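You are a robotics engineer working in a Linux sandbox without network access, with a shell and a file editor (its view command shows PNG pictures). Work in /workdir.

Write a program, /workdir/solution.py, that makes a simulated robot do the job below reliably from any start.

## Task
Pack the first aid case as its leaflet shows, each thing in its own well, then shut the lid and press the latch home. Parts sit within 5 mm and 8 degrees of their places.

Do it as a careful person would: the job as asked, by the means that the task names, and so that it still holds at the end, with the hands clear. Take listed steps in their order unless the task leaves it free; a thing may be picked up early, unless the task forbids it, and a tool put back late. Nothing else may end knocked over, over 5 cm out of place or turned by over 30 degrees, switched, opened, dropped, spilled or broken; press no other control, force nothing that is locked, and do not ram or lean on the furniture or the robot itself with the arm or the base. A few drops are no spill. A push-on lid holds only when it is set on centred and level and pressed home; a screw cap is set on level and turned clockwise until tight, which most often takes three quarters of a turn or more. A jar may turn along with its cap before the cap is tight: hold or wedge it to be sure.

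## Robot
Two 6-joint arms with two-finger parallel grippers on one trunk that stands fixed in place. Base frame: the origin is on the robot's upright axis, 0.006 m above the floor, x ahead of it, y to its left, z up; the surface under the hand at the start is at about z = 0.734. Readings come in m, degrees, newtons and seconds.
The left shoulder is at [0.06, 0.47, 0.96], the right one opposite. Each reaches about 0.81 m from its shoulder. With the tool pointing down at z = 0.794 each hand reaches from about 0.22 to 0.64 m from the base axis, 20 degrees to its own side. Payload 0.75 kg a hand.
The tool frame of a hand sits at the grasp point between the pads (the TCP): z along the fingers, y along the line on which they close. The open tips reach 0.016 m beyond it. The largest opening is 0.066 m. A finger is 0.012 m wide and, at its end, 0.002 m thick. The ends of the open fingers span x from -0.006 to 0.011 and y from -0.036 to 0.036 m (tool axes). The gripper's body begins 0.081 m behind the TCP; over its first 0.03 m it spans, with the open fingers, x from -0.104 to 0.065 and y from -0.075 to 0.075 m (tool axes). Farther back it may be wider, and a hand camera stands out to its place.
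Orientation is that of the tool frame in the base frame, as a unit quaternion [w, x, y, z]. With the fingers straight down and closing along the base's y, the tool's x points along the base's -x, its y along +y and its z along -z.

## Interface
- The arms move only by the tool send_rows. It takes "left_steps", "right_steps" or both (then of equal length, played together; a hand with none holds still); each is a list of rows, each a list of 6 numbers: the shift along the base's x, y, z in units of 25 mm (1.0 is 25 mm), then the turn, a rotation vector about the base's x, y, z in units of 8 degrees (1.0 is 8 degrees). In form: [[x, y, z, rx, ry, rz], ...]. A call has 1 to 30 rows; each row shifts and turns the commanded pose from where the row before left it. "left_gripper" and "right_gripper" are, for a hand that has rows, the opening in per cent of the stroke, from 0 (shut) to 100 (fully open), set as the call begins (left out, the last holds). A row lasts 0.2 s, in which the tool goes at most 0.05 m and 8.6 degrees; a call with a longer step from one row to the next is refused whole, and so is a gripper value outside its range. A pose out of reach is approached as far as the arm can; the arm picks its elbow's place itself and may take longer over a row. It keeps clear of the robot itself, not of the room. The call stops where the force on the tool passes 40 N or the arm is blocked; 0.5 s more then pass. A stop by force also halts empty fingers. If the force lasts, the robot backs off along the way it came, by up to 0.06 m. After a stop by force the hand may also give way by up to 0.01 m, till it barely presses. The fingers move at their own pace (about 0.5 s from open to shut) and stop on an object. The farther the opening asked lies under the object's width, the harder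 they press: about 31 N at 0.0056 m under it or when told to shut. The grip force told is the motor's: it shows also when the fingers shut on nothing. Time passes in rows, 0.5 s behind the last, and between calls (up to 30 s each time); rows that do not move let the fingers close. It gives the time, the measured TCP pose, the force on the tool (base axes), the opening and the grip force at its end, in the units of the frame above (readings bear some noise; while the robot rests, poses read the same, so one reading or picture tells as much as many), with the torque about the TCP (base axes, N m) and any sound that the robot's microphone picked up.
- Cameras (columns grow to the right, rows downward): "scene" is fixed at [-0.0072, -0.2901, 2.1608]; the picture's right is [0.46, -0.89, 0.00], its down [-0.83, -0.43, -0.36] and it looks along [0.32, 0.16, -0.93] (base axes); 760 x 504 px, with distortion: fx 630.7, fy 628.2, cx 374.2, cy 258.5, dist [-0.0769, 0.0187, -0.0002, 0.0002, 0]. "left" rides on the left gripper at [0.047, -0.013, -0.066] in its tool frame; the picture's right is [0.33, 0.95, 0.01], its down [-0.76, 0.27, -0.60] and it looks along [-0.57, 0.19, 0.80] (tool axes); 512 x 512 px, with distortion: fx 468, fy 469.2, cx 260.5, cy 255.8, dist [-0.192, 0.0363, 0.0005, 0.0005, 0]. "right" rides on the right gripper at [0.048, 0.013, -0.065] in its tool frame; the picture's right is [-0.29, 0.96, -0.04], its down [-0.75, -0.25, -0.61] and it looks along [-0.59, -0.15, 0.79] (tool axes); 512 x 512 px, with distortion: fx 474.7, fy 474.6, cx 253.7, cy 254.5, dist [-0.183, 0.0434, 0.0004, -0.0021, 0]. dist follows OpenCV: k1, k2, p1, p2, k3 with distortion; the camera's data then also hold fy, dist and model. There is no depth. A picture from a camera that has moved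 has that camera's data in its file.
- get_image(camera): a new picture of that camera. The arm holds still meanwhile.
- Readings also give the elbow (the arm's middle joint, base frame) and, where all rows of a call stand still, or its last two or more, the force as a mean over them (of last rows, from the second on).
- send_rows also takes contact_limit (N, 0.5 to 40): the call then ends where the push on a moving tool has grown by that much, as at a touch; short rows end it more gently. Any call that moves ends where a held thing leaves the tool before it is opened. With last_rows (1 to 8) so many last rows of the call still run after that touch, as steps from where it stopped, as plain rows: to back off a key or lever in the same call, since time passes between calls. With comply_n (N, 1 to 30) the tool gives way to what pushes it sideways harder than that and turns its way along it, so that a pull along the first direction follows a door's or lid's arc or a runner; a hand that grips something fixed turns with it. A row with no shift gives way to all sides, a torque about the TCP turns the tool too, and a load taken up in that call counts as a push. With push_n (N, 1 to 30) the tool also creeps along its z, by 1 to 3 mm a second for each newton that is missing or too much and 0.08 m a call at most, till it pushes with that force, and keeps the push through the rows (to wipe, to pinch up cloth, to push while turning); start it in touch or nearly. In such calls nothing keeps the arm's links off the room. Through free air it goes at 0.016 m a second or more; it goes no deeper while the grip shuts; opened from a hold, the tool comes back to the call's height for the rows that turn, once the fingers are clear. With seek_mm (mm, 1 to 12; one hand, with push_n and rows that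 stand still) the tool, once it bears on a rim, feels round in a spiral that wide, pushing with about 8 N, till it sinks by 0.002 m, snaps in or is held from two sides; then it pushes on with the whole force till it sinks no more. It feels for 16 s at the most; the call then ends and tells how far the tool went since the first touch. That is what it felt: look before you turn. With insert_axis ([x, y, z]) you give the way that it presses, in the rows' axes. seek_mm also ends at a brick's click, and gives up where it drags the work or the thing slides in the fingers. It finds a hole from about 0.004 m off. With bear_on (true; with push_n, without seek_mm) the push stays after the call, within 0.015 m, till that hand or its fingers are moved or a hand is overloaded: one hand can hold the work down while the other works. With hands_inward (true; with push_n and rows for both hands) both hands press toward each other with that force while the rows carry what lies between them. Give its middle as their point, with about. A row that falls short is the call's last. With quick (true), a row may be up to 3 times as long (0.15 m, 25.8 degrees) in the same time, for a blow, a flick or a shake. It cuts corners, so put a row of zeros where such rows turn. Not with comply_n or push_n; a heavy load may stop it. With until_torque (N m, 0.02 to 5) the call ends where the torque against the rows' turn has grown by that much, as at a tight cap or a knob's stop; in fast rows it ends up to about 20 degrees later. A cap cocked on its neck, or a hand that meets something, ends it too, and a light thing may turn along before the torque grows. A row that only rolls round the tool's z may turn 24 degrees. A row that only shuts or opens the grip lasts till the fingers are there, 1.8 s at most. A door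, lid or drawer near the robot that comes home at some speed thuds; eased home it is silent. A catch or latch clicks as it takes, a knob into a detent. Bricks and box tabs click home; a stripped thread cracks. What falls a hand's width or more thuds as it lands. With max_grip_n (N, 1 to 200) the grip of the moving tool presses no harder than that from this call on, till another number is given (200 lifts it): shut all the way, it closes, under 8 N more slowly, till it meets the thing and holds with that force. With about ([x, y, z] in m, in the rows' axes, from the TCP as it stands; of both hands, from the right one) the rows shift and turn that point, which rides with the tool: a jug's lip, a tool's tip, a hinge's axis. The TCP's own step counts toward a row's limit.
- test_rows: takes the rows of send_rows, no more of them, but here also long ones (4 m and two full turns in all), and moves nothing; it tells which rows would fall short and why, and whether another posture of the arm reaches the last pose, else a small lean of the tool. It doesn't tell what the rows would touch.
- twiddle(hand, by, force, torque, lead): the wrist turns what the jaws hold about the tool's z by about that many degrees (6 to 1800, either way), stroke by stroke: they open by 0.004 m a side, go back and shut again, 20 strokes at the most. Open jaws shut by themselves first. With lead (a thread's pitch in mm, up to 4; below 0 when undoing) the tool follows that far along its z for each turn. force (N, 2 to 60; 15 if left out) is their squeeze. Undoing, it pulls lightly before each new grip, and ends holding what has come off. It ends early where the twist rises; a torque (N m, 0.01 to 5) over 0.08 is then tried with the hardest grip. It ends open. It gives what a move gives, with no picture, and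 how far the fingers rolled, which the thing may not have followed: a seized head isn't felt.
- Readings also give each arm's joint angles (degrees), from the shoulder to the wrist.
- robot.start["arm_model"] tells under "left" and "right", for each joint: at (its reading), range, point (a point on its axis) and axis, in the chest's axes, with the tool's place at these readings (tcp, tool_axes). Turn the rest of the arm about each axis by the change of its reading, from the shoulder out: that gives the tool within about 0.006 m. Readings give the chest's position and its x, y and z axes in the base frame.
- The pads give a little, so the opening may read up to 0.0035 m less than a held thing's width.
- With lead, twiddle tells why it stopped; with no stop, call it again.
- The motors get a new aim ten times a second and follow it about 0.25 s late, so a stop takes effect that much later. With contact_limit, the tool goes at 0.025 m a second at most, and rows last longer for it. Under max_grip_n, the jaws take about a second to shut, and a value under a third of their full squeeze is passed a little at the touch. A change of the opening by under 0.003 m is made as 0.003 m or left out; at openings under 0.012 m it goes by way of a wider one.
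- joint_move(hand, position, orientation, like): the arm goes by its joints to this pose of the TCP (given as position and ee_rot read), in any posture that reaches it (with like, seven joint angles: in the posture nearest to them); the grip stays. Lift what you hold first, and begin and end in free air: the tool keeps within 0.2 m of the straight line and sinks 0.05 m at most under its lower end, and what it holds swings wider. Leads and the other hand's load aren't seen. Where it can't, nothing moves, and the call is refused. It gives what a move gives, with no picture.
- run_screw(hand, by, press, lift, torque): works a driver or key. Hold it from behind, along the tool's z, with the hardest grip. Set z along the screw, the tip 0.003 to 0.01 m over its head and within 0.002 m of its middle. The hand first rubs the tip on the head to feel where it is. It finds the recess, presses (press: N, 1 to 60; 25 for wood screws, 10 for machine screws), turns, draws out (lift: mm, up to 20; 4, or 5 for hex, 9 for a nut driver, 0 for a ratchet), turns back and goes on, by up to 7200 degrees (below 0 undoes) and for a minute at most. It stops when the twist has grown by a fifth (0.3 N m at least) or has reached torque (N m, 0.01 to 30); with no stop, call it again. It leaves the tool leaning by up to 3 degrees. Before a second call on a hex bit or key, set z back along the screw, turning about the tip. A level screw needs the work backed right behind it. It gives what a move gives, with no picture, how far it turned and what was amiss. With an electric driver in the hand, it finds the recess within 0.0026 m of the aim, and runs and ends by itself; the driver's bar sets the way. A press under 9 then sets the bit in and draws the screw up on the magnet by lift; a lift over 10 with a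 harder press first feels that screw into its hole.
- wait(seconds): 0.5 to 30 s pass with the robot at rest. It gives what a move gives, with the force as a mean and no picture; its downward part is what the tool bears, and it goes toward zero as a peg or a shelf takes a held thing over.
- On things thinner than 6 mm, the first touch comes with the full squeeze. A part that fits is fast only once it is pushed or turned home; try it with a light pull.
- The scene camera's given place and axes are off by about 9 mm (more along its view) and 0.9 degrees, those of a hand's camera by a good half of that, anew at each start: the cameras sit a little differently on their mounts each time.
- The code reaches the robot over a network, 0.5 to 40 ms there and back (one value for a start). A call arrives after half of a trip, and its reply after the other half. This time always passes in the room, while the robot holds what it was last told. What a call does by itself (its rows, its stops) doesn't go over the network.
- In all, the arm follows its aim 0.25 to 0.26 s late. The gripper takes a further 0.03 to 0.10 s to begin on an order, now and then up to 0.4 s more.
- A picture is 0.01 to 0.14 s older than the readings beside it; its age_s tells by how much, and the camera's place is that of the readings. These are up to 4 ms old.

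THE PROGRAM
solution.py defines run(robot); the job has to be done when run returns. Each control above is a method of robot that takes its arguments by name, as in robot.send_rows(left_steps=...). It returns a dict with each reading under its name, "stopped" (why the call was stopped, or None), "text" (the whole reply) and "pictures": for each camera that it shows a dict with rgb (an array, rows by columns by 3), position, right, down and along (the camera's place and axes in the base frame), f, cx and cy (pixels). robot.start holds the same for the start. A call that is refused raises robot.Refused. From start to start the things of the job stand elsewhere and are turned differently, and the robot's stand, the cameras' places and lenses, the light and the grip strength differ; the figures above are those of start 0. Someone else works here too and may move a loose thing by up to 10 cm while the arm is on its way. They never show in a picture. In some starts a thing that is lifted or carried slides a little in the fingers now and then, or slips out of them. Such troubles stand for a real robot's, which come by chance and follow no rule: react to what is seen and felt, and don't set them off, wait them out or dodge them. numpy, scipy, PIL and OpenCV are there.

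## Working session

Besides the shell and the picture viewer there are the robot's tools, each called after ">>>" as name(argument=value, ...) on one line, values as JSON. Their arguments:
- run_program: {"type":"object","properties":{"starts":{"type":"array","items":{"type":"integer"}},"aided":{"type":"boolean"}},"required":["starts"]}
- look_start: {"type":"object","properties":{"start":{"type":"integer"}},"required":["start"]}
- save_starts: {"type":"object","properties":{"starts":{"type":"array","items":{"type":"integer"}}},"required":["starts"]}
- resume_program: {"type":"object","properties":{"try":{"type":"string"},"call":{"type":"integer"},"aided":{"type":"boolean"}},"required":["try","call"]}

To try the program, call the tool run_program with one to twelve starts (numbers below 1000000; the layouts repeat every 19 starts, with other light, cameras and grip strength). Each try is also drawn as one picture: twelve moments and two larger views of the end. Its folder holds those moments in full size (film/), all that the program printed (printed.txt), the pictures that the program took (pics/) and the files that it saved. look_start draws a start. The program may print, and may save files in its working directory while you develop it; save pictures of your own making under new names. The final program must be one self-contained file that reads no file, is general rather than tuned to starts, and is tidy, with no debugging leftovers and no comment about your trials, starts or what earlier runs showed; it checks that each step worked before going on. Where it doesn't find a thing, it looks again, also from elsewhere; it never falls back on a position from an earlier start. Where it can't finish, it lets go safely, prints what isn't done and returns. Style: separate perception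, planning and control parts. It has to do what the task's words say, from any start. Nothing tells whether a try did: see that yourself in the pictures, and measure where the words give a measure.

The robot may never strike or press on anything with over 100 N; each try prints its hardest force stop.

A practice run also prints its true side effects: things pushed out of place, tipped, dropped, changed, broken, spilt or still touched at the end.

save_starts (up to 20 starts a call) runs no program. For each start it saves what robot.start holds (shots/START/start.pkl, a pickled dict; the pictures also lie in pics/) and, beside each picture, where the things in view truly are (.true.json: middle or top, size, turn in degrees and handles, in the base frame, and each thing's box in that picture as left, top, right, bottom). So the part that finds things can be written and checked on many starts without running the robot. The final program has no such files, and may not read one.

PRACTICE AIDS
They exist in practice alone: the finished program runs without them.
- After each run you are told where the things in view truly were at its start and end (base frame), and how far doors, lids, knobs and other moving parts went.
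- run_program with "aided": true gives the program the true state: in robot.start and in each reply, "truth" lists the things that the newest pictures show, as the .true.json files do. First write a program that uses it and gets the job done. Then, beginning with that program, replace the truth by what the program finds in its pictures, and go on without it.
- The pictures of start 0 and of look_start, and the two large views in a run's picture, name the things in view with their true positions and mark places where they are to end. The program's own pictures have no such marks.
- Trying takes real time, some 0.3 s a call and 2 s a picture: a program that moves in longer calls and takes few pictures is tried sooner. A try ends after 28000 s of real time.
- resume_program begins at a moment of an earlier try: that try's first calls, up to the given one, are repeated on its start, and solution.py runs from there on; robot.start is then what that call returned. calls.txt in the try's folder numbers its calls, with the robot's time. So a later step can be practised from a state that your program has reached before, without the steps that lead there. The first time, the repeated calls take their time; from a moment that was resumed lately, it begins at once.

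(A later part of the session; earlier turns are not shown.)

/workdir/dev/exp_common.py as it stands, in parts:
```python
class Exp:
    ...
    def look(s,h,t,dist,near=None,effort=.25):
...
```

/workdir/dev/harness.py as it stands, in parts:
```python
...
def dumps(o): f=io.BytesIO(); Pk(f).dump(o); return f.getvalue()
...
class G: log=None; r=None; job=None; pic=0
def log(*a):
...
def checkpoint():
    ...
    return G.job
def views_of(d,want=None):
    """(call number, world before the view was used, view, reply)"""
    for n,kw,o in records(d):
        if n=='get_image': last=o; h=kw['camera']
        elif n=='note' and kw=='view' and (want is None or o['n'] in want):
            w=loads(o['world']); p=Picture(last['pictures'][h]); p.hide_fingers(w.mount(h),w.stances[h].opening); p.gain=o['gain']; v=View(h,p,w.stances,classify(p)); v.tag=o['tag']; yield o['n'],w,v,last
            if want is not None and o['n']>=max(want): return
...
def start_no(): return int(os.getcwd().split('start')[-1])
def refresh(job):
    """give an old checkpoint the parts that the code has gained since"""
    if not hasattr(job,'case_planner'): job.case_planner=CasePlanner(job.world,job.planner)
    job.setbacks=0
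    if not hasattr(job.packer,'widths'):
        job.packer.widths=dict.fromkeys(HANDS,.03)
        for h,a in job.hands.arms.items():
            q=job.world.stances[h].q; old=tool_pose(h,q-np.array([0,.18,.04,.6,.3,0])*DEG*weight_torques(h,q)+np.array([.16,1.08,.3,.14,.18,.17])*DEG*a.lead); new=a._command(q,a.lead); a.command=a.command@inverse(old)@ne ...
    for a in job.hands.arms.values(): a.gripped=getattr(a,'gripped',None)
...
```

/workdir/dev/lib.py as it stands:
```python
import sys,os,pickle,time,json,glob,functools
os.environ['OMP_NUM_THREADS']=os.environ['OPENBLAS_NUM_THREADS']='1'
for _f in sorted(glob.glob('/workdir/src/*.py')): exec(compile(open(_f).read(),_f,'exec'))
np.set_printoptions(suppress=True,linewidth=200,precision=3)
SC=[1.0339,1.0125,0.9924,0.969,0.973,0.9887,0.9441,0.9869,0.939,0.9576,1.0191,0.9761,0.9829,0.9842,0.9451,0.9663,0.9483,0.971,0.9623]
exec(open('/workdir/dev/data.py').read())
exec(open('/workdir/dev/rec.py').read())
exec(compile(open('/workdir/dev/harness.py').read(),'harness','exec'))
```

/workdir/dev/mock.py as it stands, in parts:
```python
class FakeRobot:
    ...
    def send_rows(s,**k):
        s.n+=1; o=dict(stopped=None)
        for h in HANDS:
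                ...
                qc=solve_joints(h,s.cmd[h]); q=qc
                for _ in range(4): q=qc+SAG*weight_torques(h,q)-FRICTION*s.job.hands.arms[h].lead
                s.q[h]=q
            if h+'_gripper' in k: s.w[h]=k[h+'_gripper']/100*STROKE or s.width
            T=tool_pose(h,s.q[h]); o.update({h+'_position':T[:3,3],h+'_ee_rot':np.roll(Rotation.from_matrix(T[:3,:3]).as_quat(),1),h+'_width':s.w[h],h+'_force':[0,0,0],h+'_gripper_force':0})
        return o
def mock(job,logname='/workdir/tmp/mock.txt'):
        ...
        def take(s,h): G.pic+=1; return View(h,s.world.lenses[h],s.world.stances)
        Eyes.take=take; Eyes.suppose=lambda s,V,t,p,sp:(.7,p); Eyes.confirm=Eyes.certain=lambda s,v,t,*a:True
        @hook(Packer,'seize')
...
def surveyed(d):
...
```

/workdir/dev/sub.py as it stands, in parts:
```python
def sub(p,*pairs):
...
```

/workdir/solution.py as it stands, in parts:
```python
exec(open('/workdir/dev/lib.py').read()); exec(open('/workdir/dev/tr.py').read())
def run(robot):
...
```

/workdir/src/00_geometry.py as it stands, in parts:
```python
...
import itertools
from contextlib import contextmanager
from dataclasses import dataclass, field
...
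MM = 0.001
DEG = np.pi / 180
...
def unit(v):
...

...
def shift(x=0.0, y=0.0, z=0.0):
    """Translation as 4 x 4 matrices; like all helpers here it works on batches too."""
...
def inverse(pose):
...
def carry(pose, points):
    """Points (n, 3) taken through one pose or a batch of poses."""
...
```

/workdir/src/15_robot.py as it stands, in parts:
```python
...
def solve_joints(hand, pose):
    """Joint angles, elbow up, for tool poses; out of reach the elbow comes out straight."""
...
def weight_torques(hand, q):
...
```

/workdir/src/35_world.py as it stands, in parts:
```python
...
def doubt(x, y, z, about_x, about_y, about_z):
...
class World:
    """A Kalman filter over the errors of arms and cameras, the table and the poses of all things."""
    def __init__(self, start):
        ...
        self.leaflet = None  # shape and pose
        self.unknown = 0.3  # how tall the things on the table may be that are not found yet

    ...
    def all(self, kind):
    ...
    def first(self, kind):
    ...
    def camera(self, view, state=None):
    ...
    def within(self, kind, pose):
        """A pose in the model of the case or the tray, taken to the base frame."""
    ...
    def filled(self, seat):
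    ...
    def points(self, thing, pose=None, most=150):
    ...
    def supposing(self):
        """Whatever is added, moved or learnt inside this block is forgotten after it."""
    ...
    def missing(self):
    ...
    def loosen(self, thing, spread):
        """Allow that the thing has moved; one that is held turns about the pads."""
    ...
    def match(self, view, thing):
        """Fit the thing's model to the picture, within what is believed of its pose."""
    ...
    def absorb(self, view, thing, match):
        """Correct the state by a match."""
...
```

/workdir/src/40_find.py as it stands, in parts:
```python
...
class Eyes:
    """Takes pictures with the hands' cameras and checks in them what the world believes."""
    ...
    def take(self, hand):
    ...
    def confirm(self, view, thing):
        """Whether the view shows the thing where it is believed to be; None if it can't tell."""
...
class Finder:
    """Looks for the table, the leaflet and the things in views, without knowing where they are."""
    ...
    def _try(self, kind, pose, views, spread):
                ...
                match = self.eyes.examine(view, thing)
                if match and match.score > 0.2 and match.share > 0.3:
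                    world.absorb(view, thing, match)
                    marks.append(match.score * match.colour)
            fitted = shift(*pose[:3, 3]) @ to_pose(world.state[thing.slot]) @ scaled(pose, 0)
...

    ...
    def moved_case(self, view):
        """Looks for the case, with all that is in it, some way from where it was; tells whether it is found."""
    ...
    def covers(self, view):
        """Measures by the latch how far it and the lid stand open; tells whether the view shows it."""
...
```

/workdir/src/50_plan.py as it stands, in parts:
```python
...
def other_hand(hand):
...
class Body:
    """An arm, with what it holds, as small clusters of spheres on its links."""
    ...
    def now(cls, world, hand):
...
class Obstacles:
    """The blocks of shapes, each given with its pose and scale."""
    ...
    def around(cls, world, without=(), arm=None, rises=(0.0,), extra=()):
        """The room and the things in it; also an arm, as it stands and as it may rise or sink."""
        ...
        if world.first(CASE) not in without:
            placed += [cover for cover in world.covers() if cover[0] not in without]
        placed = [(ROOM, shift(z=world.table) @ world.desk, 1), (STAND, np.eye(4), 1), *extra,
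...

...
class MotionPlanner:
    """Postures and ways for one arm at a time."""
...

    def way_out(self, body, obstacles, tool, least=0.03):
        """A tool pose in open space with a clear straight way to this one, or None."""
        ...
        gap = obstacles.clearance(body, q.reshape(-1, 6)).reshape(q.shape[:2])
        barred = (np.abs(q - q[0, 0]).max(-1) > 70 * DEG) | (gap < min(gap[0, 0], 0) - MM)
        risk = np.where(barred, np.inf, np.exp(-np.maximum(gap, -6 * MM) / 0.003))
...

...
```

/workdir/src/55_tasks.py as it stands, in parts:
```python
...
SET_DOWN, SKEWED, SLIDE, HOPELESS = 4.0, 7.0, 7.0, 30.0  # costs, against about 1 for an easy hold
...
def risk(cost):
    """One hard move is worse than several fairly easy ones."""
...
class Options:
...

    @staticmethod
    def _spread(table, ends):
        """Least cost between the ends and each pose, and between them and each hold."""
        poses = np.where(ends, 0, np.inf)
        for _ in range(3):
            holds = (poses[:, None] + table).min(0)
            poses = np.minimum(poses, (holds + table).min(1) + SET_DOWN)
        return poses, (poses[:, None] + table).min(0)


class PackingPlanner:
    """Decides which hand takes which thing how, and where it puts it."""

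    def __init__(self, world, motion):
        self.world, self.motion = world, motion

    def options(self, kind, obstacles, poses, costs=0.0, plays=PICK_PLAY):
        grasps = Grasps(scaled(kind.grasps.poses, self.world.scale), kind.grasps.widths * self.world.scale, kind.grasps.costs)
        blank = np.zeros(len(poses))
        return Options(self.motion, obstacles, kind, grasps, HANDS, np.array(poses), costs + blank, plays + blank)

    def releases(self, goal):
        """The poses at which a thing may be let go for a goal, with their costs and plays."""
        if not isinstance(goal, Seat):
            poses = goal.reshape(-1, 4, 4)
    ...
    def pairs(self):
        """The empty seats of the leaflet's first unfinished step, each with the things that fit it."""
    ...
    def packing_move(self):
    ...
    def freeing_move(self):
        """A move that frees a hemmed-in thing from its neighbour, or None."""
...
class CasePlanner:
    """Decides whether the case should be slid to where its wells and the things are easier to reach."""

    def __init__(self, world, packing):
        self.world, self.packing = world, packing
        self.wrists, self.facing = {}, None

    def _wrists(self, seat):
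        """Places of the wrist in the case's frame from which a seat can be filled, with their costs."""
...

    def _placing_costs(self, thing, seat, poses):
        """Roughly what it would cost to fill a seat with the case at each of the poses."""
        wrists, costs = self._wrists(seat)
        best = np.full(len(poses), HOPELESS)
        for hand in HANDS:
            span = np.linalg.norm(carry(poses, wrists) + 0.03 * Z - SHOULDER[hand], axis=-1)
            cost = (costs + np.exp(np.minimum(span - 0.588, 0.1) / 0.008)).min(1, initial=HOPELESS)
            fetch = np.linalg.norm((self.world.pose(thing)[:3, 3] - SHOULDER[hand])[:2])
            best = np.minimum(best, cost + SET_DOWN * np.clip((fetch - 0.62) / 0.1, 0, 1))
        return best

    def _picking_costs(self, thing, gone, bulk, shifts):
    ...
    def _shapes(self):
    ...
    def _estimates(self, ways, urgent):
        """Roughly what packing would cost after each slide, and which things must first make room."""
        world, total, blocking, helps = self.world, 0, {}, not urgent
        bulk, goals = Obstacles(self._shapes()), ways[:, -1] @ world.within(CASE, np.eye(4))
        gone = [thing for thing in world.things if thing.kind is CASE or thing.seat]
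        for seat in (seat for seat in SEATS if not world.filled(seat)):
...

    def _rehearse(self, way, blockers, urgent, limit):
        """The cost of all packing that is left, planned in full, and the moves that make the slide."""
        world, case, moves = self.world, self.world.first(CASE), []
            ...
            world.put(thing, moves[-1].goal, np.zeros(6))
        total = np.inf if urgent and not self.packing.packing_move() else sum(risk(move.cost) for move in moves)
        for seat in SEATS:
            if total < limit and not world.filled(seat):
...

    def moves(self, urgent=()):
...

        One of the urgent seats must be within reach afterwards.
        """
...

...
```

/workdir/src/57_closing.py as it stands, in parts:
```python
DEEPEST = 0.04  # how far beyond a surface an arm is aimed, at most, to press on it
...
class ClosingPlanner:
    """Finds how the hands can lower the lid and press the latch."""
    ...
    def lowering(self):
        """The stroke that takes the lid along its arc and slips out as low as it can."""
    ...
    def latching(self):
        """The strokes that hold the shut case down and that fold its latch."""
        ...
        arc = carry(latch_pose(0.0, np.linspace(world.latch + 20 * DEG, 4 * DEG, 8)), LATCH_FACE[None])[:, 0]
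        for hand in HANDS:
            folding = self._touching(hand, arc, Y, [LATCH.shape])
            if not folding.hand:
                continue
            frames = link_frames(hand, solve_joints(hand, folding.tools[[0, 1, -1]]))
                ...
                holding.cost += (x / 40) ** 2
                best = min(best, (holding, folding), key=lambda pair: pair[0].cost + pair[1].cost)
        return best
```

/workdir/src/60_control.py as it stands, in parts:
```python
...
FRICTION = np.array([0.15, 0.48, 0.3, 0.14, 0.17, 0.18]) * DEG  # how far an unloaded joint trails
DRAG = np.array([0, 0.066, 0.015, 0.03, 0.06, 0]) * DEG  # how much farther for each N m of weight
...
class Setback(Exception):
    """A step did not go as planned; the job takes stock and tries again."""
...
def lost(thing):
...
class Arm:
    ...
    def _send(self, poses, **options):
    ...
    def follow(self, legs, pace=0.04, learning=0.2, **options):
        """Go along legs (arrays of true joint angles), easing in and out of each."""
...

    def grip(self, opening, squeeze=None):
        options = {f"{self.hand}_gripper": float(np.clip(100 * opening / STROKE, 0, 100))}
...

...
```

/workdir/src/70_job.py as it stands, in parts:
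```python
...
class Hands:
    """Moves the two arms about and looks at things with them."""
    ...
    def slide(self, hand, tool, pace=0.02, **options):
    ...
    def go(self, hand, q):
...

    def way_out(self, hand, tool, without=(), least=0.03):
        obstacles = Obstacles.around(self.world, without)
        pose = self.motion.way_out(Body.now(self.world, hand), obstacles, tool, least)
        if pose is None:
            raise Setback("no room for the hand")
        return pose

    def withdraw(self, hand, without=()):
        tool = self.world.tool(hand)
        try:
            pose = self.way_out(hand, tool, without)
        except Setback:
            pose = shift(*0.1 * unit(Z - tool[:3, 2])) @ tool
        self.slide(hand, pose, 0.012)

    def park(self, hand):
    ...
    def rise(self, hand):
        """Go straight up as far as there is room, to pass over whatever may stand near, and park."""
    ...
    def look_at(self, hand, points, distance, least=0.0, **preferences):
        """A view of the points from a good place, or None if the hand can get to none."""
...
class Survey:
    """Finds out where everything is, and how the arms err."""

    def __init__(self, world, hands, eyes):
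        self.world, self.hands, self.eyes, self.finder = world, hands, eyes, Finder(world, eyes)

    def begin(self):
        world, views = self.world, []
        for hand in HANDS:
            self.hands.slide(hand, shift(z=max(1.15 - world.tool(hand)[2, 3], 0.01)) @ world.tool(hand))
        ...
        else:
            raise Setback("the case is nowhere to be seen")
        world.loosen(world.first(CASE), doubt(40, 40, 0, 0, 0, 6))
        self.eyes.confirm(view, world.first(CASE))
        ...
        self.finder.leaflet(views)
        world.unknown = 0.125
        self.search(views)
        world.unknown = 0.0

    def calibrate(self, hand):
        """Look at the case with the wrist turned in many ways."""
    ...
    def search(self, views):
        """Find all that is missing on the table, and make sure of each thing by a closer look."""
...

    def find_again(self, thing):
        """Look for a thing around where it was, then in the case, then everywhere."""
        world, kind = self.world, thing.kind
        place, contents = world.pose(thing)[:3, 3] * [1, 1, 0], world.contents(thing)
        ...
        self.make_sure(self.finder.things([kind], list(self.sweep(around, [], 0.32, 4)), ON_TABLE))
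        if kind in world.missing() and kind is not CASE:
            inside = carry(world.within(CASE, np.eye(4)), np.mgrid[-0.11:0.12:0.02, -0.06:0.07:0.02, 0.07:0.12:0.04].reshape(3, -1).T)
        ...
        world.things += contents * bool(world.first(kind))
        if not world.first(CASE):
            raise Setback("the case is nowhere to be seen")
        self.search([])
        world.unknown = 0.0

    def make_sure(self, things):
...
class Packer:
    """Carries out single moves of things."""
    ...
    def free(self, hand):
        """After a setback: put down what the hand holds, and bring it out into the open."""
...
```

```bash
cd /workdir && cat > src/80_close.py <<'E'
class Closer:
    """Shuts the lid and presses the latch home."""

    def __init__(self, world, hands, eyes, finder, planner):
        self.world, self.hands, self.eyes, self.finder, self.planner = world, hands, eyes, finder, planner
        self.presses, self.clicked = 0, False

    def inspect(self):
        """Measure where the case stands and, if that can be seen, how far its lid and latch are open."""
        world, case, places, found = self.world, self.world.first(CASE), [], False
        world.loosen(case, doubt(5, 5, 0, 0, 0, 3))
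        for attempt, distance in enumerate((0.22, 0.3, 0.3, 0.4)):
            latch = world.covers()[1][1]
            front = carry(latch, np.mgrid[-30:31:10, -9:-8, -30:1:5].reshape(3, -1).T * MM)
            hand = HANDS[(int(latch[1, 3] < 0) + attempt) % 2]
            self.hands.park(other_hand(hand))
            view = self.hands.look_at(hand, np.vstack([front, world.points(case, most=25)]), distance, slant=(20, 65),
                                      effort=0.05, unlike=[*places, *carry(latch, np.array([X, -X, Z]))])
            if view and self.eyes.confirm(view, case):
                found = True
                if self.finder.covers(view):
                    world.ghosts = []
                    return True
            places += [world.camera(view)[:3, 3]] if view else []
        if not found:
            raise lost(case)
        return False

    def approach(self, stroke, opening):
        """Bring a hand to where its work begins; gives the rest of the stroke, corrected by a last look."""
        world, hands, hand, case = self.world, self.hands, stroke.hand, self.world.first(CASE)
        planned = inverse(world.pose(case)) @ stroke.tools
        hands.grip(hand, opening)
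        hands.go(hand, solve_joints(hand, stroke.tools[0]))
        if self.eyes.confirm(self.eyes.take(hand), case) is False:
            raise lost(case)
        hands.slide(hand, world.pose(case) @ planned[1], 0.01, learning=0.7)
        return world.pose(case) @ planned[2:]

    def shut_lid(self, stroke):
        world, hand = self.world, stroke.hand
        self.hands.park(other_hand(hand))
        tools = self.approach(stroke, STROKE)
        world.ghosts, world.lid = world.covers(), 0.0
        try:
            self.hands.arms[hand].follow([solve_joints(hand, tools[:-1])], 0.012, learning=0.0)
        finally:
            self.hands.slide(hand, world.tool(hand) @ inverse(tools[-2]) @ tools[-1], 0.006, learning=0.0)
        self.hands.withdraw(hand)

    def press_latch(self, holding, folding):
        """One hand bears on the lid, so that the case can't slide away from the other."""
        world, hands = self.world, self.hands
        holder, pusher = hands.arms[holding.hand], hands.arms[folding.hand]
        hands.park(pusher.hand)
        on_lid = self.approach(holding, 0.0)[-1]
        try:
            hands.slide(holder.hand, on_lid, 0.006, learning=0.0)
            holder.bear(-Z, 18 + 3 * self.presses, 0.012)
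            pusher.follow([solve_joints(pusher.hand, self.approach(folding, 0.0))], 0.006, learning=0.0)
            world.latch, self.presses = 0.0, self.presses + 1
            on_latch, inward = world.tool(pusher.hand), world.pose(world.first(CASE))[:3, 1]
            try:
                pusher.bear(inward, 32, 0.012)
            finally:
                self.clicked |= pusher.heard("click")
                hands.slide(pusher.hand, shift(*-0.008 * inward) @ on_latch, 0.01, learning=0.0)
                hands.withdraw(pusher.hand)
        finally:
            hands.slide(holder.hand, shift(z=0.015) @ on_lid, 0.01, learning=0.0)
        hands.withdraw(holder.hand)

    def close(self):
        """Tells whether the case is shut and latched; if not, the hands can't get at it where it stands."""
        world = self.world
        for _ in range(8):
            seen = self.inspect()
            if world.lid > 60 * DEG:
                act, strokes = self.shut_lid, [self.planner.lowering()]
            elif world.lid > 4 * DEG:
                raise Setback("something keeps the lid from shutting", 10)
            elif (self.clicked and world.latch < 15 * DEG) or (seen and self.presses > 1 and world.latch < 2.5 * DEG):
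                return True
            else:
                act, strokes = self.press_latch, self.planner.latching()
            if not all(stroke.hand for stroke in strokes) or self.planner.cost() == np.inf:
                return False
            act(*strokes)
        raise Setback("the case won't shut", 10)


E
cat > src/90_run.py <<'E'
PATIENCE = 25  # how many setbacks the job puts up with


class Job:
    def __init__(self, robot):
        self.world = world = World(robot.start)
        eyes, motion = Eyes(robot, world), MotionPlanner(world)
        finder, closing = Finder(world, eyes), ClosingPlanner(world, motion)
        self.planner = PackingPlanner(world, motion)
        self.case_planner = CasePlanner(world, self.planner, closing)
        self.hands = Hands(robot, world, motion, eyes)
        self.survey = Survey(world, self.hands, eyes, finder)
        self.packer = Packer(world, self.hands, eyes, self.planner)
        self.closer = Closer(world, self.hands, eyes, finder, closing)
        self.arranged = self.closed = False

    def carry_out(self, moves):
        for move in moves:
            self.packer.carry_out(move)

    def make_room(self, urgent):
        moves = self.case_planner.moves(urgent)
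        if not moves:
            raise Setback("no hand can get at the next piece of work", 4)
        self.carry_out(moves)

    def work(self):
        """Put right what a setback has left, and do the rest of the job."""
        for hand in HANDS:
            self.packer.free(hand)
        self.survey.take_stock()
        if not self.arranged:
            self.carry_out(self.case_planner.moves())
            self.arranged = True
        while not all(self.world.filled(seat) for seat in SEATS):
            if move := self.planner.packing_move() or self.planner.freeing_move():
                self.carry_out([move])
            else:
                self.make_room(self.planner.pairs())
        while not self.closed:
            self.closed = self.closer.close()
            if not self.closed:
                self.make_room([LID])
        for hand in HANDS:
            self.hands.park(hand)

    def give_up(self):
        """Put down what the hands hold, clear them and tell what is left."""
        for hand in 2 * HANDS:
            with suppress(Setback):
                self.packer.free(hand)
                self.hands.park(hand)
        left = [f"packing the {seat.kind.name}" for seat in SEATS if not self.world.filled(seat)]
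        left += ["shutting the lid"] * bool(self.world.lid > 4 * DEG) + ["pressing the latch home"] * (not self.closed)
        print(f"Not done: {', '.join(left) or 'parking the hands'}.")


def run(robot):
    job, patience = Job(robot), PATIENCE
    while patience > 0:
        try:
            job.work()
            print("The case is packed, shut and latched.")
            return
        except Setback as setback:
            patience -= setback.gravity
            print(f"Setback: {setback}.")
    job.give_up()
E
python - <<'E'
exec(open('dev/sub.py').read())
sub('src/00_geometry.py',("import contextmanager","import contextmanager, suppress"))
sub('src/35_world.py',("""        self.unknown = 0.3  #""","""        self.ghosts = []  # shapes and poses of what may still be where it was
        self.unknown = 0.3  #"""))
sub('src/50_plan.py',("[cover for cover in world.covers() if","[cover for cover in world.covers() + world.ghosts if"),
("def way_out(self, body, obstacles, tool, least=0.03):","def way_out(self, body, obstacles, tool, least=0.03, graze=MM):"),
("(gap < min(gap[0, 0], 0) - MM)","(gap < min(gap[0, 0], 0) - graze)"))
sub('src/40_find.py',("and match.share > 0.3:\n                    world.absorb(view, thing, match)\n                    fits","and match.share > 0.6:\n                    world.absorb(view, thing, match)\n                    fits"))
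sub('src/57_closing.py',("""                best = min(best, (holding, folding), key=lambda pair: pair[0].cost + pair[1].cost)
        return best
""","""                best = min(best, (holding, folding), key=lambda pair: pair[0].cost + pair[1].cost)
        return best

    def cost(self):
        \"\"\"What it would cost to shut and latch the case where it stands.\"\"\"
        with self.world.supposing():
            strokes = [self.lowering()] if self.world.lid > 60 * DEG else []
            self.world.lid = 0.0
            return sum(stroke.cost for stroke in [*strokes, *self.latching()]) / 2
"""))
sub('src/55_tasks.py',("""    def __init__(self, world, packing):
        self.world, self.packing = world, packing
""","""    def __init__(self, world, packing, closing):
        self.world, self.packing, self.closing = world, packing, closing
"""),
("""    def _placing_costs(self, thing, seat, poses):
        \"\"\"Roughly what it would cost to fill a seat with the case at each of the poses.\"\"\"
        wrists, costs = self._wrists(seat)
        best = np.full(len(poses), HOPELESS)
        for hand in HANDS:
            span = np.linalg.norm(carry(poses, wrists) + 0.03 * Z - SHOULDER[hand], axis=-1)
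            cost = (costs + np.exp(np.minimum(span - 0.588, 0.1) / 0.008)).min(1, initial=HOPELESS)
            fetch = np.linalg.norm((self.world.pose(thing)[:3, 3] - SHOULDER[hand])[:2])
            best = np.minimum(best, cost + SET_DOWN * np.clip((fetch - 0.62) / 0.1, 0, 1))
        return best
""","""    @staticmethod
    def _reaching_costs(hand, poses, wrists, costs):
        \"\"\"With the case at each of the poses, the cost of the best place for the wrist that is in reach.\"\"\"
        span = np.linalg.norm(carry(poses, wrists) + 0.03 * Z - SHOULDER[hand], axis=-1)
        return (costs + np.exp(np.minimum(span - 0.588, 0.1) / 0.008)).min(1, initial=HOPELESS)

    def _placing_costs(self, thing, seat, poses):
        \"\"\"Roughly what it would cost to fill a seat with the case at each of the poses.\"\"\"
        best = np.full(len(poses), HOPELESS)
        for hand in HANDS:
            fetch = np.linalg.norm((self.world.pose(thing)[:3, 3] - SHOULDER[hand])[:2])
            best = np.minimum(best, self._reaching_costs(hand, poses, *self._wrists(seat)) + SET_DOWN * np.clip((fetch - 0.62) / 0.1, 0, 1))
        return best

    def _closing_costs(self, poses):
        \"\"\"Roughly what it would cost to hold the lid down and press the latch.\"\"\"
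        ways = unit(self.packing.motion.random.normal(size=(400, 3)))

        def touching(hand, point, push):
            good = ways[(ways @ push > 0.4) & (ways[:, 2] < 0)]
            return self._reaching_costs(hand, poses, point - (WRIST + TIP[2]) * good, 6 * (1 - good @ unit(push - 0.5 * Z)))

        return np.min([touching(hand, 0.09 * Z - 0.13 * Y, Y) + touching(other_hand(hand), 0.12 * Z, -Z) for hand in HANDS], 0)
"""),
("""        world, total, blocking, helps = self.world, 0, {}, not urgent
        bulk, goals = Obstacles(self._shapes()), ways[:, -1] @ world.within(CASE, np.eye(4))
""","""        world, blocking, helps = self.world, {}, not urgent or LID in urgent
        bulk, goals = Obstacles(self._shapes()), ways[:, -1] @ world.within(CASE, np.eye(4))
        total = risk(self._closing_costs(goals) / 2)
"""),
("""        total = np.inf if urgent and not self.packing.packing_move() else sum(risk(move.cost) for move in moves)
""","""        closing = self.closing.cost()
        if (closing == np.inf) if LID in urgent else (urgent and not self.packing.packing_move()):
            return np.inf, []
        total = sum(risk(move.cost) for move in moves) + risk(min(closing, HOPELESS / 2))
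"""),
("The cost of all packing that is left","The cost of all work that is left"),
("One of the urgent seats must be within reach afterwards.","One of the urgent seats, or the lid if that is named, must be within reach afterwards."))
sub('src/60_control.py',("""    def grip(self, opening, squeeze=None):""","""    def bear(self, way, force, give):
        \"\"\"Press ever harder one way: up to that force, till something clicks or till it gives too far.\"\"\"
        start, felt = self.world.tool(self.hand), np.array(self.reply[f"{self.hand}_force"])
        for _ in np.arange(0, DEEPEST, 4 * MM):
            gone = (self.world.tool(self.hand) - start)[:3, 3] @ way
            if self.heard("click") or gone > give or (felt - self.reply[f"{self.hand}_force"]) @ way > force:
                break
            self._send([shift(*4 * MM * way) @ self.command])

    def heard(self, sound):
        return sound in self.reply["text"]

    def grip(self, opening, squeeze=None):"""))
sub('src/70_job.py',("""    def way_out(self, hand, tool, without=(), least=0.03):
        obstacles = Obstacles.around(self.world, without)
        pose = self.motion.way_out(Body.now(self.world, hand), obstacles, tool, least)
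        if pose is None:
            raise Setback("no room for the hand")
        return pose

    def withdraw(self, hand, without=()):
        tool = self.world.tool(hand)
        try:
            pose = self.way_out(hand, tool, without)
        except Setback:
            pose = shift(*0.1 * unit(Z - tool[:3, 2])) @ tool
        self.slide(hand, pose, 0.012)
""","""    def way_out(self, hand, tool, without=(), least=0.03, grazes=(1,)):
        body, obstacles = Body.now(self.world, hand), Obstacles.around(self.world, without)
        for graze in grazes:
            if (pose := self.motion.way_out(body, obstacles, tool, least, graze * MM)) is not None:
                return pose
        raise Setback("no room for the hand")

    def withdraw(self, hand, without=()):
        self.slide(hand, self.way_out(hand, self.world.tool(hand), without, grazes=(1, 3, 8, 20, 100)), 0.012)
"""),
("""    def __init__(self, world, hands, eyes):
        self.world, self.hands, self.eyes, self.finder = world, hands, eyes, Finder(world, eyes)

    def begin(self):
        world, views = self.world, []
""","""    def __init__(self, world, hands, eyes, finder):
        self.world, self.hands, self.eyes, self.finder = world, hands, eyes, finder

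    def take_stock(self):
        \"\"\"Find whatever has not been found yet or has gone astray.\"\"\"
        world = self.world
        views = [] if world.leaflet else self.begin()
        for thing in [thing for thing in world.things if thing.astray]:
            for hand in HANDS:
                self.hands.rise(hand)
            (self.find_case_again if thing.kind is CASE else self.find_again)(thing)
        self.search(views)
        world.unknown = 0.0

    def begin(self):
        \"\"\"Find the case, the table and the leaflet; gives the views taken on the way.\"\"\"
        world, views = self.world, []
        world.things = []
"""),
("""        world.unknown = 0.125
        self.search(views)
        world.unknown = 0.0

    def calibrate""","""        world.unknown = 0.125
        return views

    def calibrate"""),
("""    def find_again(self, thing):
        \"\"\"Look for a thing around where it was, then in the case, then everywhere.\"\"\"
""","""    def find_case_again(self, case):
        world, places = self.world, []
        world.unknown = 0.3
        for hand in 2 * HANDS:
            self.hands.park(other_hand(hand))
            if view := self.hands.look_at(hand, world.points(case), 0.45, unlike=places):
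                places.append(world.camera(view)[:3, 3])
                if self.finder.moved_case(view):
                    case.astray, world.unknown = False, 0.125
                    return
        raise Setback("the case is nowhere to be seen", 10)

    def find_again(self, thing):
        \"\"\"Look for a thing around where it was, then in the case; if that fails, it counts as missing.\"\"\"
"""),
("""        for hand in HANDS:
            self.hands.rise(hand)
        world.unknown = 0.3 if kind is CASE else 0.125
""","""        world.unknown = 0.125
"""),
("if kind in world.missing() and kind is not CASE:","if kind in world.missing():"),
("""        if not world.first(CASE):
            raise Setback("the case is nowhere to be seen")
        self.search([])
        world.unknown = 0.0
""",""),
("""            raise Setback("the case is nowhere to be seen")
        world.loosen""","""            raise Setback("the case is nowhere to be seen", 10)
        world.loosen"""))
sub('dev/harness.py',("""    if not hasattr(job,'case_planner'): job.case_planner=CasePlanner(job.world,job.planner)
    job.setbacks=0
""","""    w=job.world; w.ghosts=getattr(w,'ghosts',[])
    if not hasattr(job,'closer'):
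        C=ClosingPlanner(w,job.hands.motion); job.survey.finder=Finder(w,job.survey.eyes); job.case_planner=CasePlanner(w,job.planner,C)
        job.closer=Closer(w,job.hands,job.survey.eyes,job.survey.finder,C); job.arranged=any(t.seat for t in w.things); job.closed=False
"""),
("def views_of(d,want=None):","World.ghosts=[]\ndef views_of(d,want=None):"))
sub('dev/mock.py',("-FRICTION*s.job","-(FRICTION+DRAG*np.abs(weight_torques(h,q)))*s.job"),("o=dict(stopped=None)","o=dict(stopped=None,text='click')"),
("s.w[h]=k[h+'_gripper']/100*STROKE or s.width","s.w[h]=s.width if 'max_grip_n' in k else k[h+'_gripper']/100*STROKE"),("h+'_gripper_force':0}","h+'_gripper_force':9}"),
("Eyes.take=take;","Finder.covers=lambda s,v:True; Eyes.take=take;"))
E
cat > dev/t_mock.py <<'E'
exec(open('/workdir/dev/lib.py').read()); exec(open('/workdir/dev/mock.py').read())
for d in sys.argv[1:]:
    d=d.split('/')[-1]; job=surveyed(d); w=job.world; r=mock(job,f'/workdir/tmp/mock_{d}.txt'); t0=time.time(); G.pic=0
    try: job.work()
    except Setback as e: print(d,e,[f.name for f in traceback.extract_tb(e.__traceback__) if 'src' in f.filename]); open(f'/workdir/tmp/stuck_{d}.pkl','wb').write(dumps(job.world))
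    G.log.close(); print(d,'calls',r.n,'rows',r.rows,'pics',G.pic,'cpu',round(time.time()-t0),', '.join(' '.join(l.split()[2:6]).replace(' seat','') for l in open(G.log.name) if ' MOVE ' in l),flush=True)
E
cat > tmp/stub.py <<'E'
exec(open('/workdir/dev/lib.py').read())
def run(robot): dev_run(robot,RESUME.get(start_no()),8)
RESUME={}
E
cat >> dev/harness.py <<'E'

def dev_run(robot,resume=None,patience=8):
    job=begin(robot,resume); out=[]
    try:
        while patience>0:
            try: job.work(); out.append('DONE'); break
            except Setback as e:
                patience-=e.gravity; where=[f.name for f in traceback.extract_tb(e.__traceback__) if 'src' in f.filename][2:]
                log('SETBACK',e,where); checkpoint(); out.append(f'{G.r.n}:{str(e)[:50]}@{where[-2:]}')
    except Exception as e: out.append(repr(e)[:100]); log(traceback.format_exc())
    checkpoint(); log('END'); print(' | '.join(out),G.r.n,round(time.process_time()))
E
cp tmp/stub.py solution.py; ls runs; grep -n "^HANDS" src/*; (timeout 560 python dev/t_mock.py 010_start2 > tmp/o1 2>&1 & timeout 560 python dev/t_mock.py 009_start47 > tmp/o2 2>&1; wait; cat tmp/o1 tmp/o2)
```

```text
002_start1
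003_start1
004_start1
005_start1
005_start11
005_start18
005_start9
006_start19
006_start21
006_start23
006_start25
006_start27
006_start29
006_start31
006_start32
006_start35
006_start36
007_start15
007_start18
008_start1
008_start9
009_start39
009_start47
010_start0
010_start1
010_start2
010_start3
010_start4
010_start5
011_start1
012_start1
013_start1
014_start1
015_start1
016_start1
017_start1
018_start1
019_start1
020_start1
021_start1
022_start1
023_start1
024_start1
025_start1
026_start1
027_start1
028_start1
029_start1
src/15_robot.py:1:HANDS = ("left", "right")
010_start2 calls 372 rows 4043 pics 134 cpu 125 long r spot c4, long r spot c9, sali l spot c1, anti l spot c1, case r spot c2, white r c6, purpl r c5, pot l c3, yello r c10, long l c5, long r c4, long r c6, sali r c0, anti r c1, tray r c1, short r c8, reel r c2, reel l c5
009_start47 calls 337 rows 3642 pics 125 cpu 121 yello l spot c1, reel l spot c3, case r spot c2, white r c8, purpl l c15, pot r c5, yello l c1, long l c8, long l c6, long l c14, sali l c0, anti l c0, tray r c3, short r c19, reel l c2, reel r c2
```

>>> run_program(starts=[190,191,192,193,194,195])

```text
start 190: the program ran to its end; ended at 1553 s after 675 calls; force stops 0; side effects: none; picture: runs/030_start190/film.png
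truly, at the start (base frame, m): first aid case middle [0.419, -0.031, 0.784], turned 177.0 degrees; white dressing carton middle [0.312, -0.163, 0.753], turned 87.0 degrees; purple lozenge carton middle [0.367, 0.301, 0.76], turned 135.0 degrees; yellow plaster carton middle [0.444, 0.336, 0.774], turned 23.0 degrees; small saline bottle middle [0.619, 0.296, 0.795], turned -180.0 degrees; small antiseptic bottle middle [0.288, 0.116, 0.795], turned 84.0 degrees; red balm pot middle [0.504, -0.375, 0.757], turned -78.0 degrees; long crepe bandage middle [0.513, 0.373, 0.749]; long crepe bandage middle [0.522, 0.114, 0.749]; long crepe bandage middle [0.587, 0.2, 0.749]; lift out tray middle [0.355, -0.318, 0.748], turned -61.0 degrees; short crepe bandage middle [0.375, 0.211, 0.747]; plaster tape reel middle [0.46, -0.199, 0.748], turned 101.0 degrees; plaster tape reel middle [0.38, -0.525, 0.748], turned 125.0 degrees; green latch middle [0.412, -0.192, 1.011], turned to 70.0 degrees (shut 0.0, open 80.0); case lid middle [0.412, -0.177, 0.909], turned to 110.0 degrees (shut 0.0, open 110.0)
truly, at the end (base frame, m): first aid case middle [0.395, -0.002, 0.784], turned -155.0 degrees; white dressing carton middle [0.48, 0.041, 0.758], turned -155.0 degrees; purple lozenge carton middle [0.442, -0.012, 0.765], turned 27.0 degrees; yellow plaster carton middle [0.341, -0.023, 0.78], turned -155.0 degrees; small saline bottle middle [0.313, -0.08, 0.8], turned -154.0 degrees; small antiseptic bottle middle [0.279, -0.007, 0.8], turned -176.0 degrees; red balm pot middle [0.413, 0.05, 0.763], turned 27.0 degrees; long crepe bandage middle [0.396, -0.054, 0.789]; long crepe bandage middle [0.377, -0.008, 0.79]; long crepe bandage middle [0.356, 0.04, 0.79]; lift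 out tray middle [0.457, 0.03, 0.815], turned -155.0 degrees; short crepe bandage middle [0.419, 0.014, 0.818]; plaster tape reel middle [0.457, 0.073, 0.819], turned 55.0 degrees; plaster tape reel middle [0.492, 0.002, 0.819], turned -8.0 degrees
truly, parts that move: green latch turns from 0 (shut) to 80 (open) degrees: 70 at the start, -0 to 70 on the way, -0 at the end; case lid turns from 0 (shut) to 110 (open) degrees: 110 at the start, -0 to 110 on the way, -0 at the end; green case handle turns from 0 (shut) to 90 (open) degrees: 0 at the start, 0 to 0.1 on the way, -0 at the end
127:stopped in row 6 (right hand): the held thing left@['follow', '_send'] | 128:the small antiseptic bottle is not where it should@['inspect_load'] | DONE 675 384

start 191: the program ran to its end; ended at 1242 s after 548 calls; force stops 0; side effects: none; picture: runs/030_start191/film.png
truly, at the start (base frame, m): first aid case middle [0.46, -0.057, 0.784], turned -80.0 degrees; white dressing carton middle [0.505, -0.453, 0.754], turned 130.0 degrees; purple lozenge carton middle [0.364, 0.341, 0.761], turned -84.0 degrees; yellow plaster carton middle [0.547, 0.125, 0.775], turned 77.0 degrees; small saline bottle middle [0.421, 0.17, 0.795], turned 67.0 degrees; small antiseptic bottle middle [0.28, 0.094, 0.795], turned 39.0 degrees; red balm pot middle [0.525, -0.284, 0.758], turned 18.0 degrees; long crepe bandage middle [0.46, 0.305, 0.75]; long crepe bandage middle [0.26, 0.269, 0.75]; long crepe bandage middle [0.589, 0.304, 0.75]; lift out tray middle [0.401, -0.305, 0.75], turned -85.0 degrees; short crepe bandage middle [0.357, 0.263, 0.748]; plaster tape reel middle [0.565, -0.363, 0.749], turned -148.0 degrees; plaster tape reel middle [0.634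, -0.154, 0.749], turned -99.0 degrees; green latch middle [0.615, -0.029, 1.007], turned to 70.0 degrees (shut 0.0, open 80.0); case lid middle [0.601, -0.032, 0.907], turned to 110.0 degrees (shut 0.0, open 110.0)
truly, at the end (base frame, m): first aid case middle [0.404, -0.059, 0.784], turned -101.0 degrees; white dressing carton middle [0.42, 0.033, 0.759], turned -102.0 degrees; purple lozenge carton middle [0.441, -0.027, 0.766], turned 79.0 degrees; yellow plaster carton middle [0.39, -0.116, 0.78], turned 79.0 degrees; small saline bottle middle [0.42, -0.169, 0.8], turned 98.0 degrees; small antiseptic bottle middle [0.343, -0.153, 0.8], turned -146.0 degrees; long crepe bandage middle [0.45, -0.085, 0.79]; long crepe bandage middle [0.399, -0.075, 0.79]; long crepe bandage middle [0.348, -0.063, 0.79]; lift out tray middle [0.416, 0.011, 0.815], turned -101.0 degrees; short crepe bandage middle [0.411, -0.027, 0.818]; plaster tape reel middle [0.458, 0.024, 0.818], turned 161.0 degrees; plaster tape reel middle [0.383, 0.038, 0.818], turned -177.0 degrees
truly, parts that move: green latch turns from 0 (shut) to 80 (open) degrees: 70 at the start, -0 to 70.1 on the way, -0 at the end; case lid turns from 0 (shut) to 110 (open) degrees: 110 at the start, -0 to 110 on the way, -0 at the end; green case handle turns from 0 (shut) to 90 (open) degrees: 0 at the start, 0 to 0.1 on the way, -0 at the end
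392:the short crepe bandage is not where it should be@['place', 'inspect_load'] | 406:the short crepe bandage is not where it should be@['pick', 'seize'] | DONE 548 175

start 192: the program ran to its end; ended at 1574 s after 594 calls; force stops 0; side effects: none; picture: runs/030_start192/film.png
truly, at the start (base frame, m): first aid case middle [0.398, -0.271, 0.797], turned -95.0 degrees; white dressing carton middle [0.366, -0.612, 0.767], turned 87.0 degrees; purple lozenge carton middle [0.615, -0.591, 0.774], turned -5.0 degrees; yellow plaster carton middle [0.594, -0.14, 0.787], turned 139.0 degrees; small saline bottle middle [0.28, -0.07, 0.807], turned -148.0 degrees; small antiseptic bottle middle [0.446, 0.057, 0.807], turned -8.0 degrees; red balm pot middle [0.449, 0.152, 0.771], turned 114.0 degrees; long crepe bandage middle [0.472, -0.012, 0.763]; long crepe bandage middle [0.401, -0.08, 0.763]; long crepe bandage middle [0.334, 0.229, 0.763]; lift out tray middle [0.462, -0.504, 0.763], turned -101.0 degrees; short crepe bandage middle [0.604, -0.676, 0.761]; plaster tape reel middle [0.573, -0.355, 0.762], turned 72.0 degrees; plaster tape reel middle [0.641, 0.021, 0.762], turned -87.0 degrees; green latch middle [0.551, -0.284, 1.015], turned to 70.0 degrees (shut 0.0, open 80.0); case lid middle [0.537, -0.283, 0.917], turned to 110.0 degrees (shut 0.0, open 110.0)
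truly, at the end (base frame, m): first aid case middle [0.357, -0.053, 0.797], turned -71.0 degrees; white dressing carton middle [0.324, 0.032, 0.772], turned -71.0 degrees; purple lozenge carton middle [0.373, -0.008, 0.779], turned 109.0 degrees; yellow plaster carton middle [0.372, -0.108, 0.793], turned 108.0 degrees; small saline bottle middle [0.26, 0.126, 0.807], turned 89.0 degrees; small antiseptic bottle middle [0.362, 0.164, 0.807], turned 46.0 degrees; red balm pot middle [0.31, -0.032, 0.777], turned 124.0 degrees; long crepe bandage middle [0.623, -0.442, 0.763]; long crepe bandage middle [0.307, -0.488, 0.763]; long crepe bandage middle [0.403, -0.057, 0.801]; lift out tray middle [0.462, -0.504, 0.763], turned -101.0 degrees; short crepe bandage middle [0.604, -0.676, 0.761]; plaster tape reel middle [0.573, -0.355, 0.762], turned 72.0 degrees; plaster tape reel middle [0.641, 0.021, 0.762], turned -87.0 degrees; case lid middle [0.489, -0.008, 0.917], turned to 110.0 degrees (shut 0.0, open 110.0); green case handle middle [0.495, -0.007, 0.888], turned to 0.2 degrees (shut 0.0, open 90.0)
truly, parts that move: green latch turns from 0 (shut) to 80 (open) degrees: 70 at the start, 70 to 70.1 on the way, 70.1 at the end; case lid turns from 0 (shut) to 110 (open) degrees: 110 at the start, 110 to 110 on the way, 110 at the end; green case handle turns from 0 (shut) to 90 (open) degrees: 0 at the start, 0 to 0.2 on the way, 0.2 at the end
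404:the long crepe bandage is not where it should be@['carry_out', 'verify_seat'] | 461:the long crepe bandage is not where it should be@['carry_out', 'verify_seat'] | 594:not found: long crepe bandage@['search'] 594 199

start 193: the program ran to its end; ended at 1362 s after 602 calls; force stops 0; side effects: none; picture: runs/030_start193/film.png
truly, at the start (base frame, m): first aid case middle [0.487, -0.024, 0.782], turned 161.0 degrees; white dressing carton middle [0.309, -0.46, 0.753], turned -35.0 degrees; purple lozenge carton middle [0.557, -0.29, 0.759], turned 95.0 degrees; yellow plaster carton middle [0.558, 0.448, 0.773], turned -39.0 degrees; small saline bottle middle [0.338, 0.207, 0.792], turned -55.0 degrees; small antiseptic bottle middle [0.678, 0.261, 0.792], turned 3.0 degrees; red balm pot middle [0.576, 0.332, 0.757], turned -176.0 degrees; long crepe bandage middle [0.291, 0.388, 0.749]; long crepe bandage middle [0.433, 0.481, 0.749]; long crepe bandage middle [0.531, 0.198, 0.749]; lift out tray middle [0.355, -0.264, 0.749], turned -179.0 degrees; short crepe bandage middle [0.366, 0.347, 0.747]; plaster tape reel middle [0.426, -0.465, 0.748], turned -86.0 degrees; plaster tape reel middle [0.486, -0.412, 0.748], turned 111.0 degrees; green latch middle [0.439, -0.167, 0.995], turned to 70.0 degrees (shut 0.0, open 80.0); case lid middle [0.443, -0.154, 0.899], turned to 110.0 degrees (shut 0.0, open 110.0)
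truly, at the end (base frame, m): first aid case middle [0.378, -0.039, 0.782], turned -172.0 degrees; white dressing carton middle [0.467, -0.023, 0.758], turned 7.0 degrees; purple lozenge carton middle [0.417, -0.063, 0.765], turned -172.0 degrees; yellow plaster carton middle [0.325, -0.045, 0.778], turned -172.0 degrees; small saline bottle middle [0.284, -0.088, 0.798], turned 64.0 degrees; small antiseptic bottle middle [0.275, -0.012, 0.798], turned 39.0 degrees; red balm pot middle [0.407, 0.003, 0.762], turned 155.0 degrees; long crepe bandage middle [0.362, -0.04, 0.788]; long crepe bandage middle [0.369, -0.089, 0.788]; long crepe bandage middle [0.355, 0.01, 0.788]; lift out tray middle [0.445, -0.025, 0.811], turned -172.0 degrees; short crepe bandage middle [0.407, -0.031, 0.813]; plaster tape reel middle [0.459, 0.014, 0.815], turned 149.0 degrees; plaster tape reel middle [0.469, -0.058, 0.815], turned -40.0 degrees
truly, parts that move: green latch turns from 0 (shut) to 80 (open) degrees: 70 at the start, -0 to 70 on the way, -0 at the end; case lid turns from 0 (shut) to 110 (open) degrees: 110 at the start, -0 to 110 on the way, -0 at the end; green case handle turns from 0 (shut) to 90 (open) degrees: 0 at the start, 0 to 0.1 on the way, -0 at the end
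355:the grip on the lift out tray failed@['pick', 'seize'] | 361:the lift out tray is not where it should be@['pick', 'seize'] | 436:the short crepe bandage is not where it should be@['place', 'inspect_load'] | DONE 602 194

start 194: the program ran to its end; ended at 86 s after 28 calls; force stops 0; side effects: none; picture: runs/030_start194/film.png
truly, at the start (base frame, m): first aid case middle [0.541, 0.026, 0.791], turned 31.0 degrees; white dressing carton middle [0.384, -0.484, 0.762], turned -38.0 degrees; purple lozenge carton middle [0.574, -0.18, 0.769], turned 24.0 degrees; yellow plaster carton middle [0.701, 0.265, 0.782], turned 159.0 degrees; small saline bottle middle [0.324, -0.093, 0.802], turned -4.0 degrees; small antiseptic bottle middle [0.362, 0.365, 0.802], turned -36.0 degrees; red balm pot middle [0.351, 0.011, 0.766], turned -167.0 degrees; long crepe bandage middle [0.436, 0.247, 0.759]; long crepe bandage middle [0.558, 0.361, 0.759]; long crepe bandage middle [0.299, 0.143, 0.759]; lift out tray middle [0.365, -0.288, 0.758], turned -2.0 degrees; short crepe bandage middle [0.552, -0.308, 0.757]; plaster tape reel middle [0.507, -0.503, 0.758], turned -165.0 degrees; plaster tape reel middle [0.481, 0.398, 0.758], turned 123.0 degrees; green latch middle [0.463, 0.156, 1.006], turned to 70.0 degrees (shut 0.0, open 80.0); case lid middle [0.47, 0.144, 0.91], turned to 110.0 degrees (shut 0.0, open 110.0)
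truly, at the end (base frame, m): first aid case middle [0.541, 0.026, 0.791], turned 31.0 degrees; white dressing carton middle [0.384, -0.484, 0.762], turned -38.0 degrees; purple lozenge carton middle [0.574, -0.18, 0.769], turned 24.0 degrees; yellow plaster carton middle [0.701, 0.265, 0.782], turned 159.0 degrees; small saline bottle middle [0.324, -0.093, 0.802], turned -4.0 degrees; small antiseptic bottle middle [0.362, 0.365, 0.802], turned -36.0 degrees; red balm pot middle [0.351, 0.011, 0.766], turned -167.0 degrees; long crepe bandage middle [0.436, 0.247, 0.759]; long crepe bandage middle [0.558, 0.361, 0.759]; long crepe bandage middle [0.299, 0.143, 0.759]; lift out tray middle [0.365, -0.288, 0.758], turned -2.0 degrees; short crepe bandage middle [0.552, -0.308, 0.757]; plaster tape reel middle [0.507, -0.503, 0.758], turned -165.0 degrees; plaster tape reel middle [0.481, 0.398, 0.758], turned 123.0 degrees; green latch middle [0.463, 0.156, 1.006], turned to 70.0 degrees (shut 0.0, open 80.0); case lid middle [0.47, 0.144, 0.91], turned to 110.0 degrees (shut 0.0, open 110.0)
truly, parts that move: green latch turns from 0 (shut) to 80 (open) degrees: 70 at the start, 70 to 70 on the way, 70 at the end; case lid turns from 0 (shut) to 110 (open) degrees: 110 at the start, 110 to 110 on the way, 110 at the end
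28:the case is nowhere to be seen@['begin'] 28 6

start 195: the program ran to its end; ended at 1142 s after 538 calls; force stops 0; side effects: none; picture: runs/030_start195/film.png
truly, at the start (base frame, m): first aid case middle [0.523, -0.054, 0.791], turned -49.0 degrees; white dressing carton middle [0.396, -0.459, 0.762], turned -29.0 degrees; purple lozenge carton middle [0.322, -0.151, 0.768], turned 38.0 degrees; yellow plaster carton middle [0.448, 0.415, 0.782], turned -79.0 degrees; small saline bottle middle [0.484, 0.227, 0.802], turned -166.0 degrees; small antiseptic bottle middle [0.322, -0.019, 0.802], turned -94.0 degrees; red balm pot middle [0.54, -0.362, 0.766], turned -119.0 degrees; long crepe bandage middle [0.572, 0.285, 0.758]; long crepe bandage middle [0.32, 0.139, 0.758]; long crepe bandage middle [0.444, 0.16, 0.758]; lift out tray middle [0.376, -0.291, 0.758], turned -99.0 degrees; short crepe bandage middle [0.345, 0.285, 0.756]; plaster tape reel middle [0.534, -0.284, 0.757], turned 63.0 degrees; plaster tape reel middle [0.515, -0.559, 0.757], turned -106.0 degrees; green latch middle [0.639, 0.048, 1.009], turned to 70.0 degrees (shut 0.0, open 80.0); case lid middle [0.628, 0.038, 0.911], turned to 110.0 degrees (shut 0.0, open 110.0)
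truly, at the end (base frame, m): first aid case middle [0.451, -0.059, 0.791], turned -52.0 degrees; white dressing carton middle [0.391, 0.01, 0.767], turned -51.0 degrees; yellow plaster carton middle [0.485, -0.106, 0.787], turned -51.0 degrees; small saline bottle middle [0.543, -0.115, 0.807], turned 147.0 degrees; small antiseptic bottle middle [0.483, -0.166, 0.807], turned -157.0 degrees; long crepe bandage middle [0.42, -0.105, 0.797]; long crepe bandage middle [0.499, -0.044, 0.797]; lift out tray middle [0.406, -0.008, 0.821], turned -52.0 degrees; short crepe bandage middle [0.306, 0.065, 0.755]; plaster tape reel middle [0.534, -0.284, 0.757], turned 63.0 degrees; plaster tape reel middle [0.515, -0.559, 0.757], turned -106.0 degrees; case lid middle [0.56, 0.028, 0.911], turned to 110.0 degrees (shut 0.0, open 110.0); green case handle middle [0.566, 0.03, 0.883], turned to 0.1 degrees (shut 0.0, open 90.0); green latch middle [0.571, 0.037, 1.009], turned to 70.0 degrees (shut 0.0, open 80.0)
truly, parts that move: green latch turns from 0 (shut) to 80 (open) degrees: 70 at the start, 70 to 70 on the way, 70 at the end; case lid turns from 0 (shut) to 110 (open) degrees: 110 at the start, 110 to 110 on the way, 110 at the end; green case handle turns from 0 (shut) to 90 (open) degrees: 0 at the start, 0 to 0.1 on the way, 0.1 at the end
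372:the lift out tray is not where it should be@['pick', 'seize'] | 424:the short crepe bandage is not where it should be@['place', 'inspect_load'] | 447:the short crepe bandage is not where it should be@['place', 'inspect_load'] | 459:the short crepe bandage is not where it should be@['pick', 'seize'] | 475:the short crepe bandage is not where it should be@['pick', 'seize'] | 511:the short crepe bandage is not where it should be@['carry_out', 'verify'] | 526:the short crepe bandage is not where it should be@['pick', 'seize'] | 538:the short crepe bandage is not where it should be@['pick', 'seize'] 538 178
```

```bash
cd /workdir; ls runs/030_start194 runs/030_start194/film | head -40; cat runs/030_start194/log.txt | head -20; python dev/show.py -s300 030_start194 6 8 10 12 14 16 18 20 22 24
```

```text
runs/030_start194:
calls.txt
ck
film
film.png
log.txt
pics
printed.txt
rec.pkl
solution.py

runs/030_start194/film:
00_0s.png
01_6s.png
02_12s.png
03_27s.png
04_35s.png
05_41s.png
06_51s.png
07_56s.png
08_65s.png
09_81s.png
10_86s.png
11_86s.png
[1]  move l withdraw by 0.0 -0.0 50.0 miss -0.1 -0.1 -3.5 | 0.2 0.0 -0.0 F [-11.  13.  -9.] w 0.0659  
[2]  move r withdraw by -0.0 0.0 30.0 miss 0.6 0.3 -3.2 | -0.1 0.1 0.1 F [ -8. -12.  -8.] w 0.0659  
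[3]  move l begin by -0.0 0.0 73.7 miss -0.4 0.0 -0.8 | -0.1 0.0 -0.1 F [-12.  15. -14.] w 0.0659  
[4]  move r begin by -0.0 -0.0 54.9 miss -0.2 -0.3 0.8 | 0.0 -0.1 0.0 F [ -9. -14. -12.] w 0.0659  
[8] PIC r begin sweep
[11] PIC l begin sweep
[14] PIC r begin sweep
[17] PIC l begin sweep
[20] PIC r begin sweep
[22] PIC r begin sweep
[25] PIC l begin sweep
[28] PIC r begin sweep
[28] SETBACK the case is nowhere to be seen ['begin']
[28] END
```

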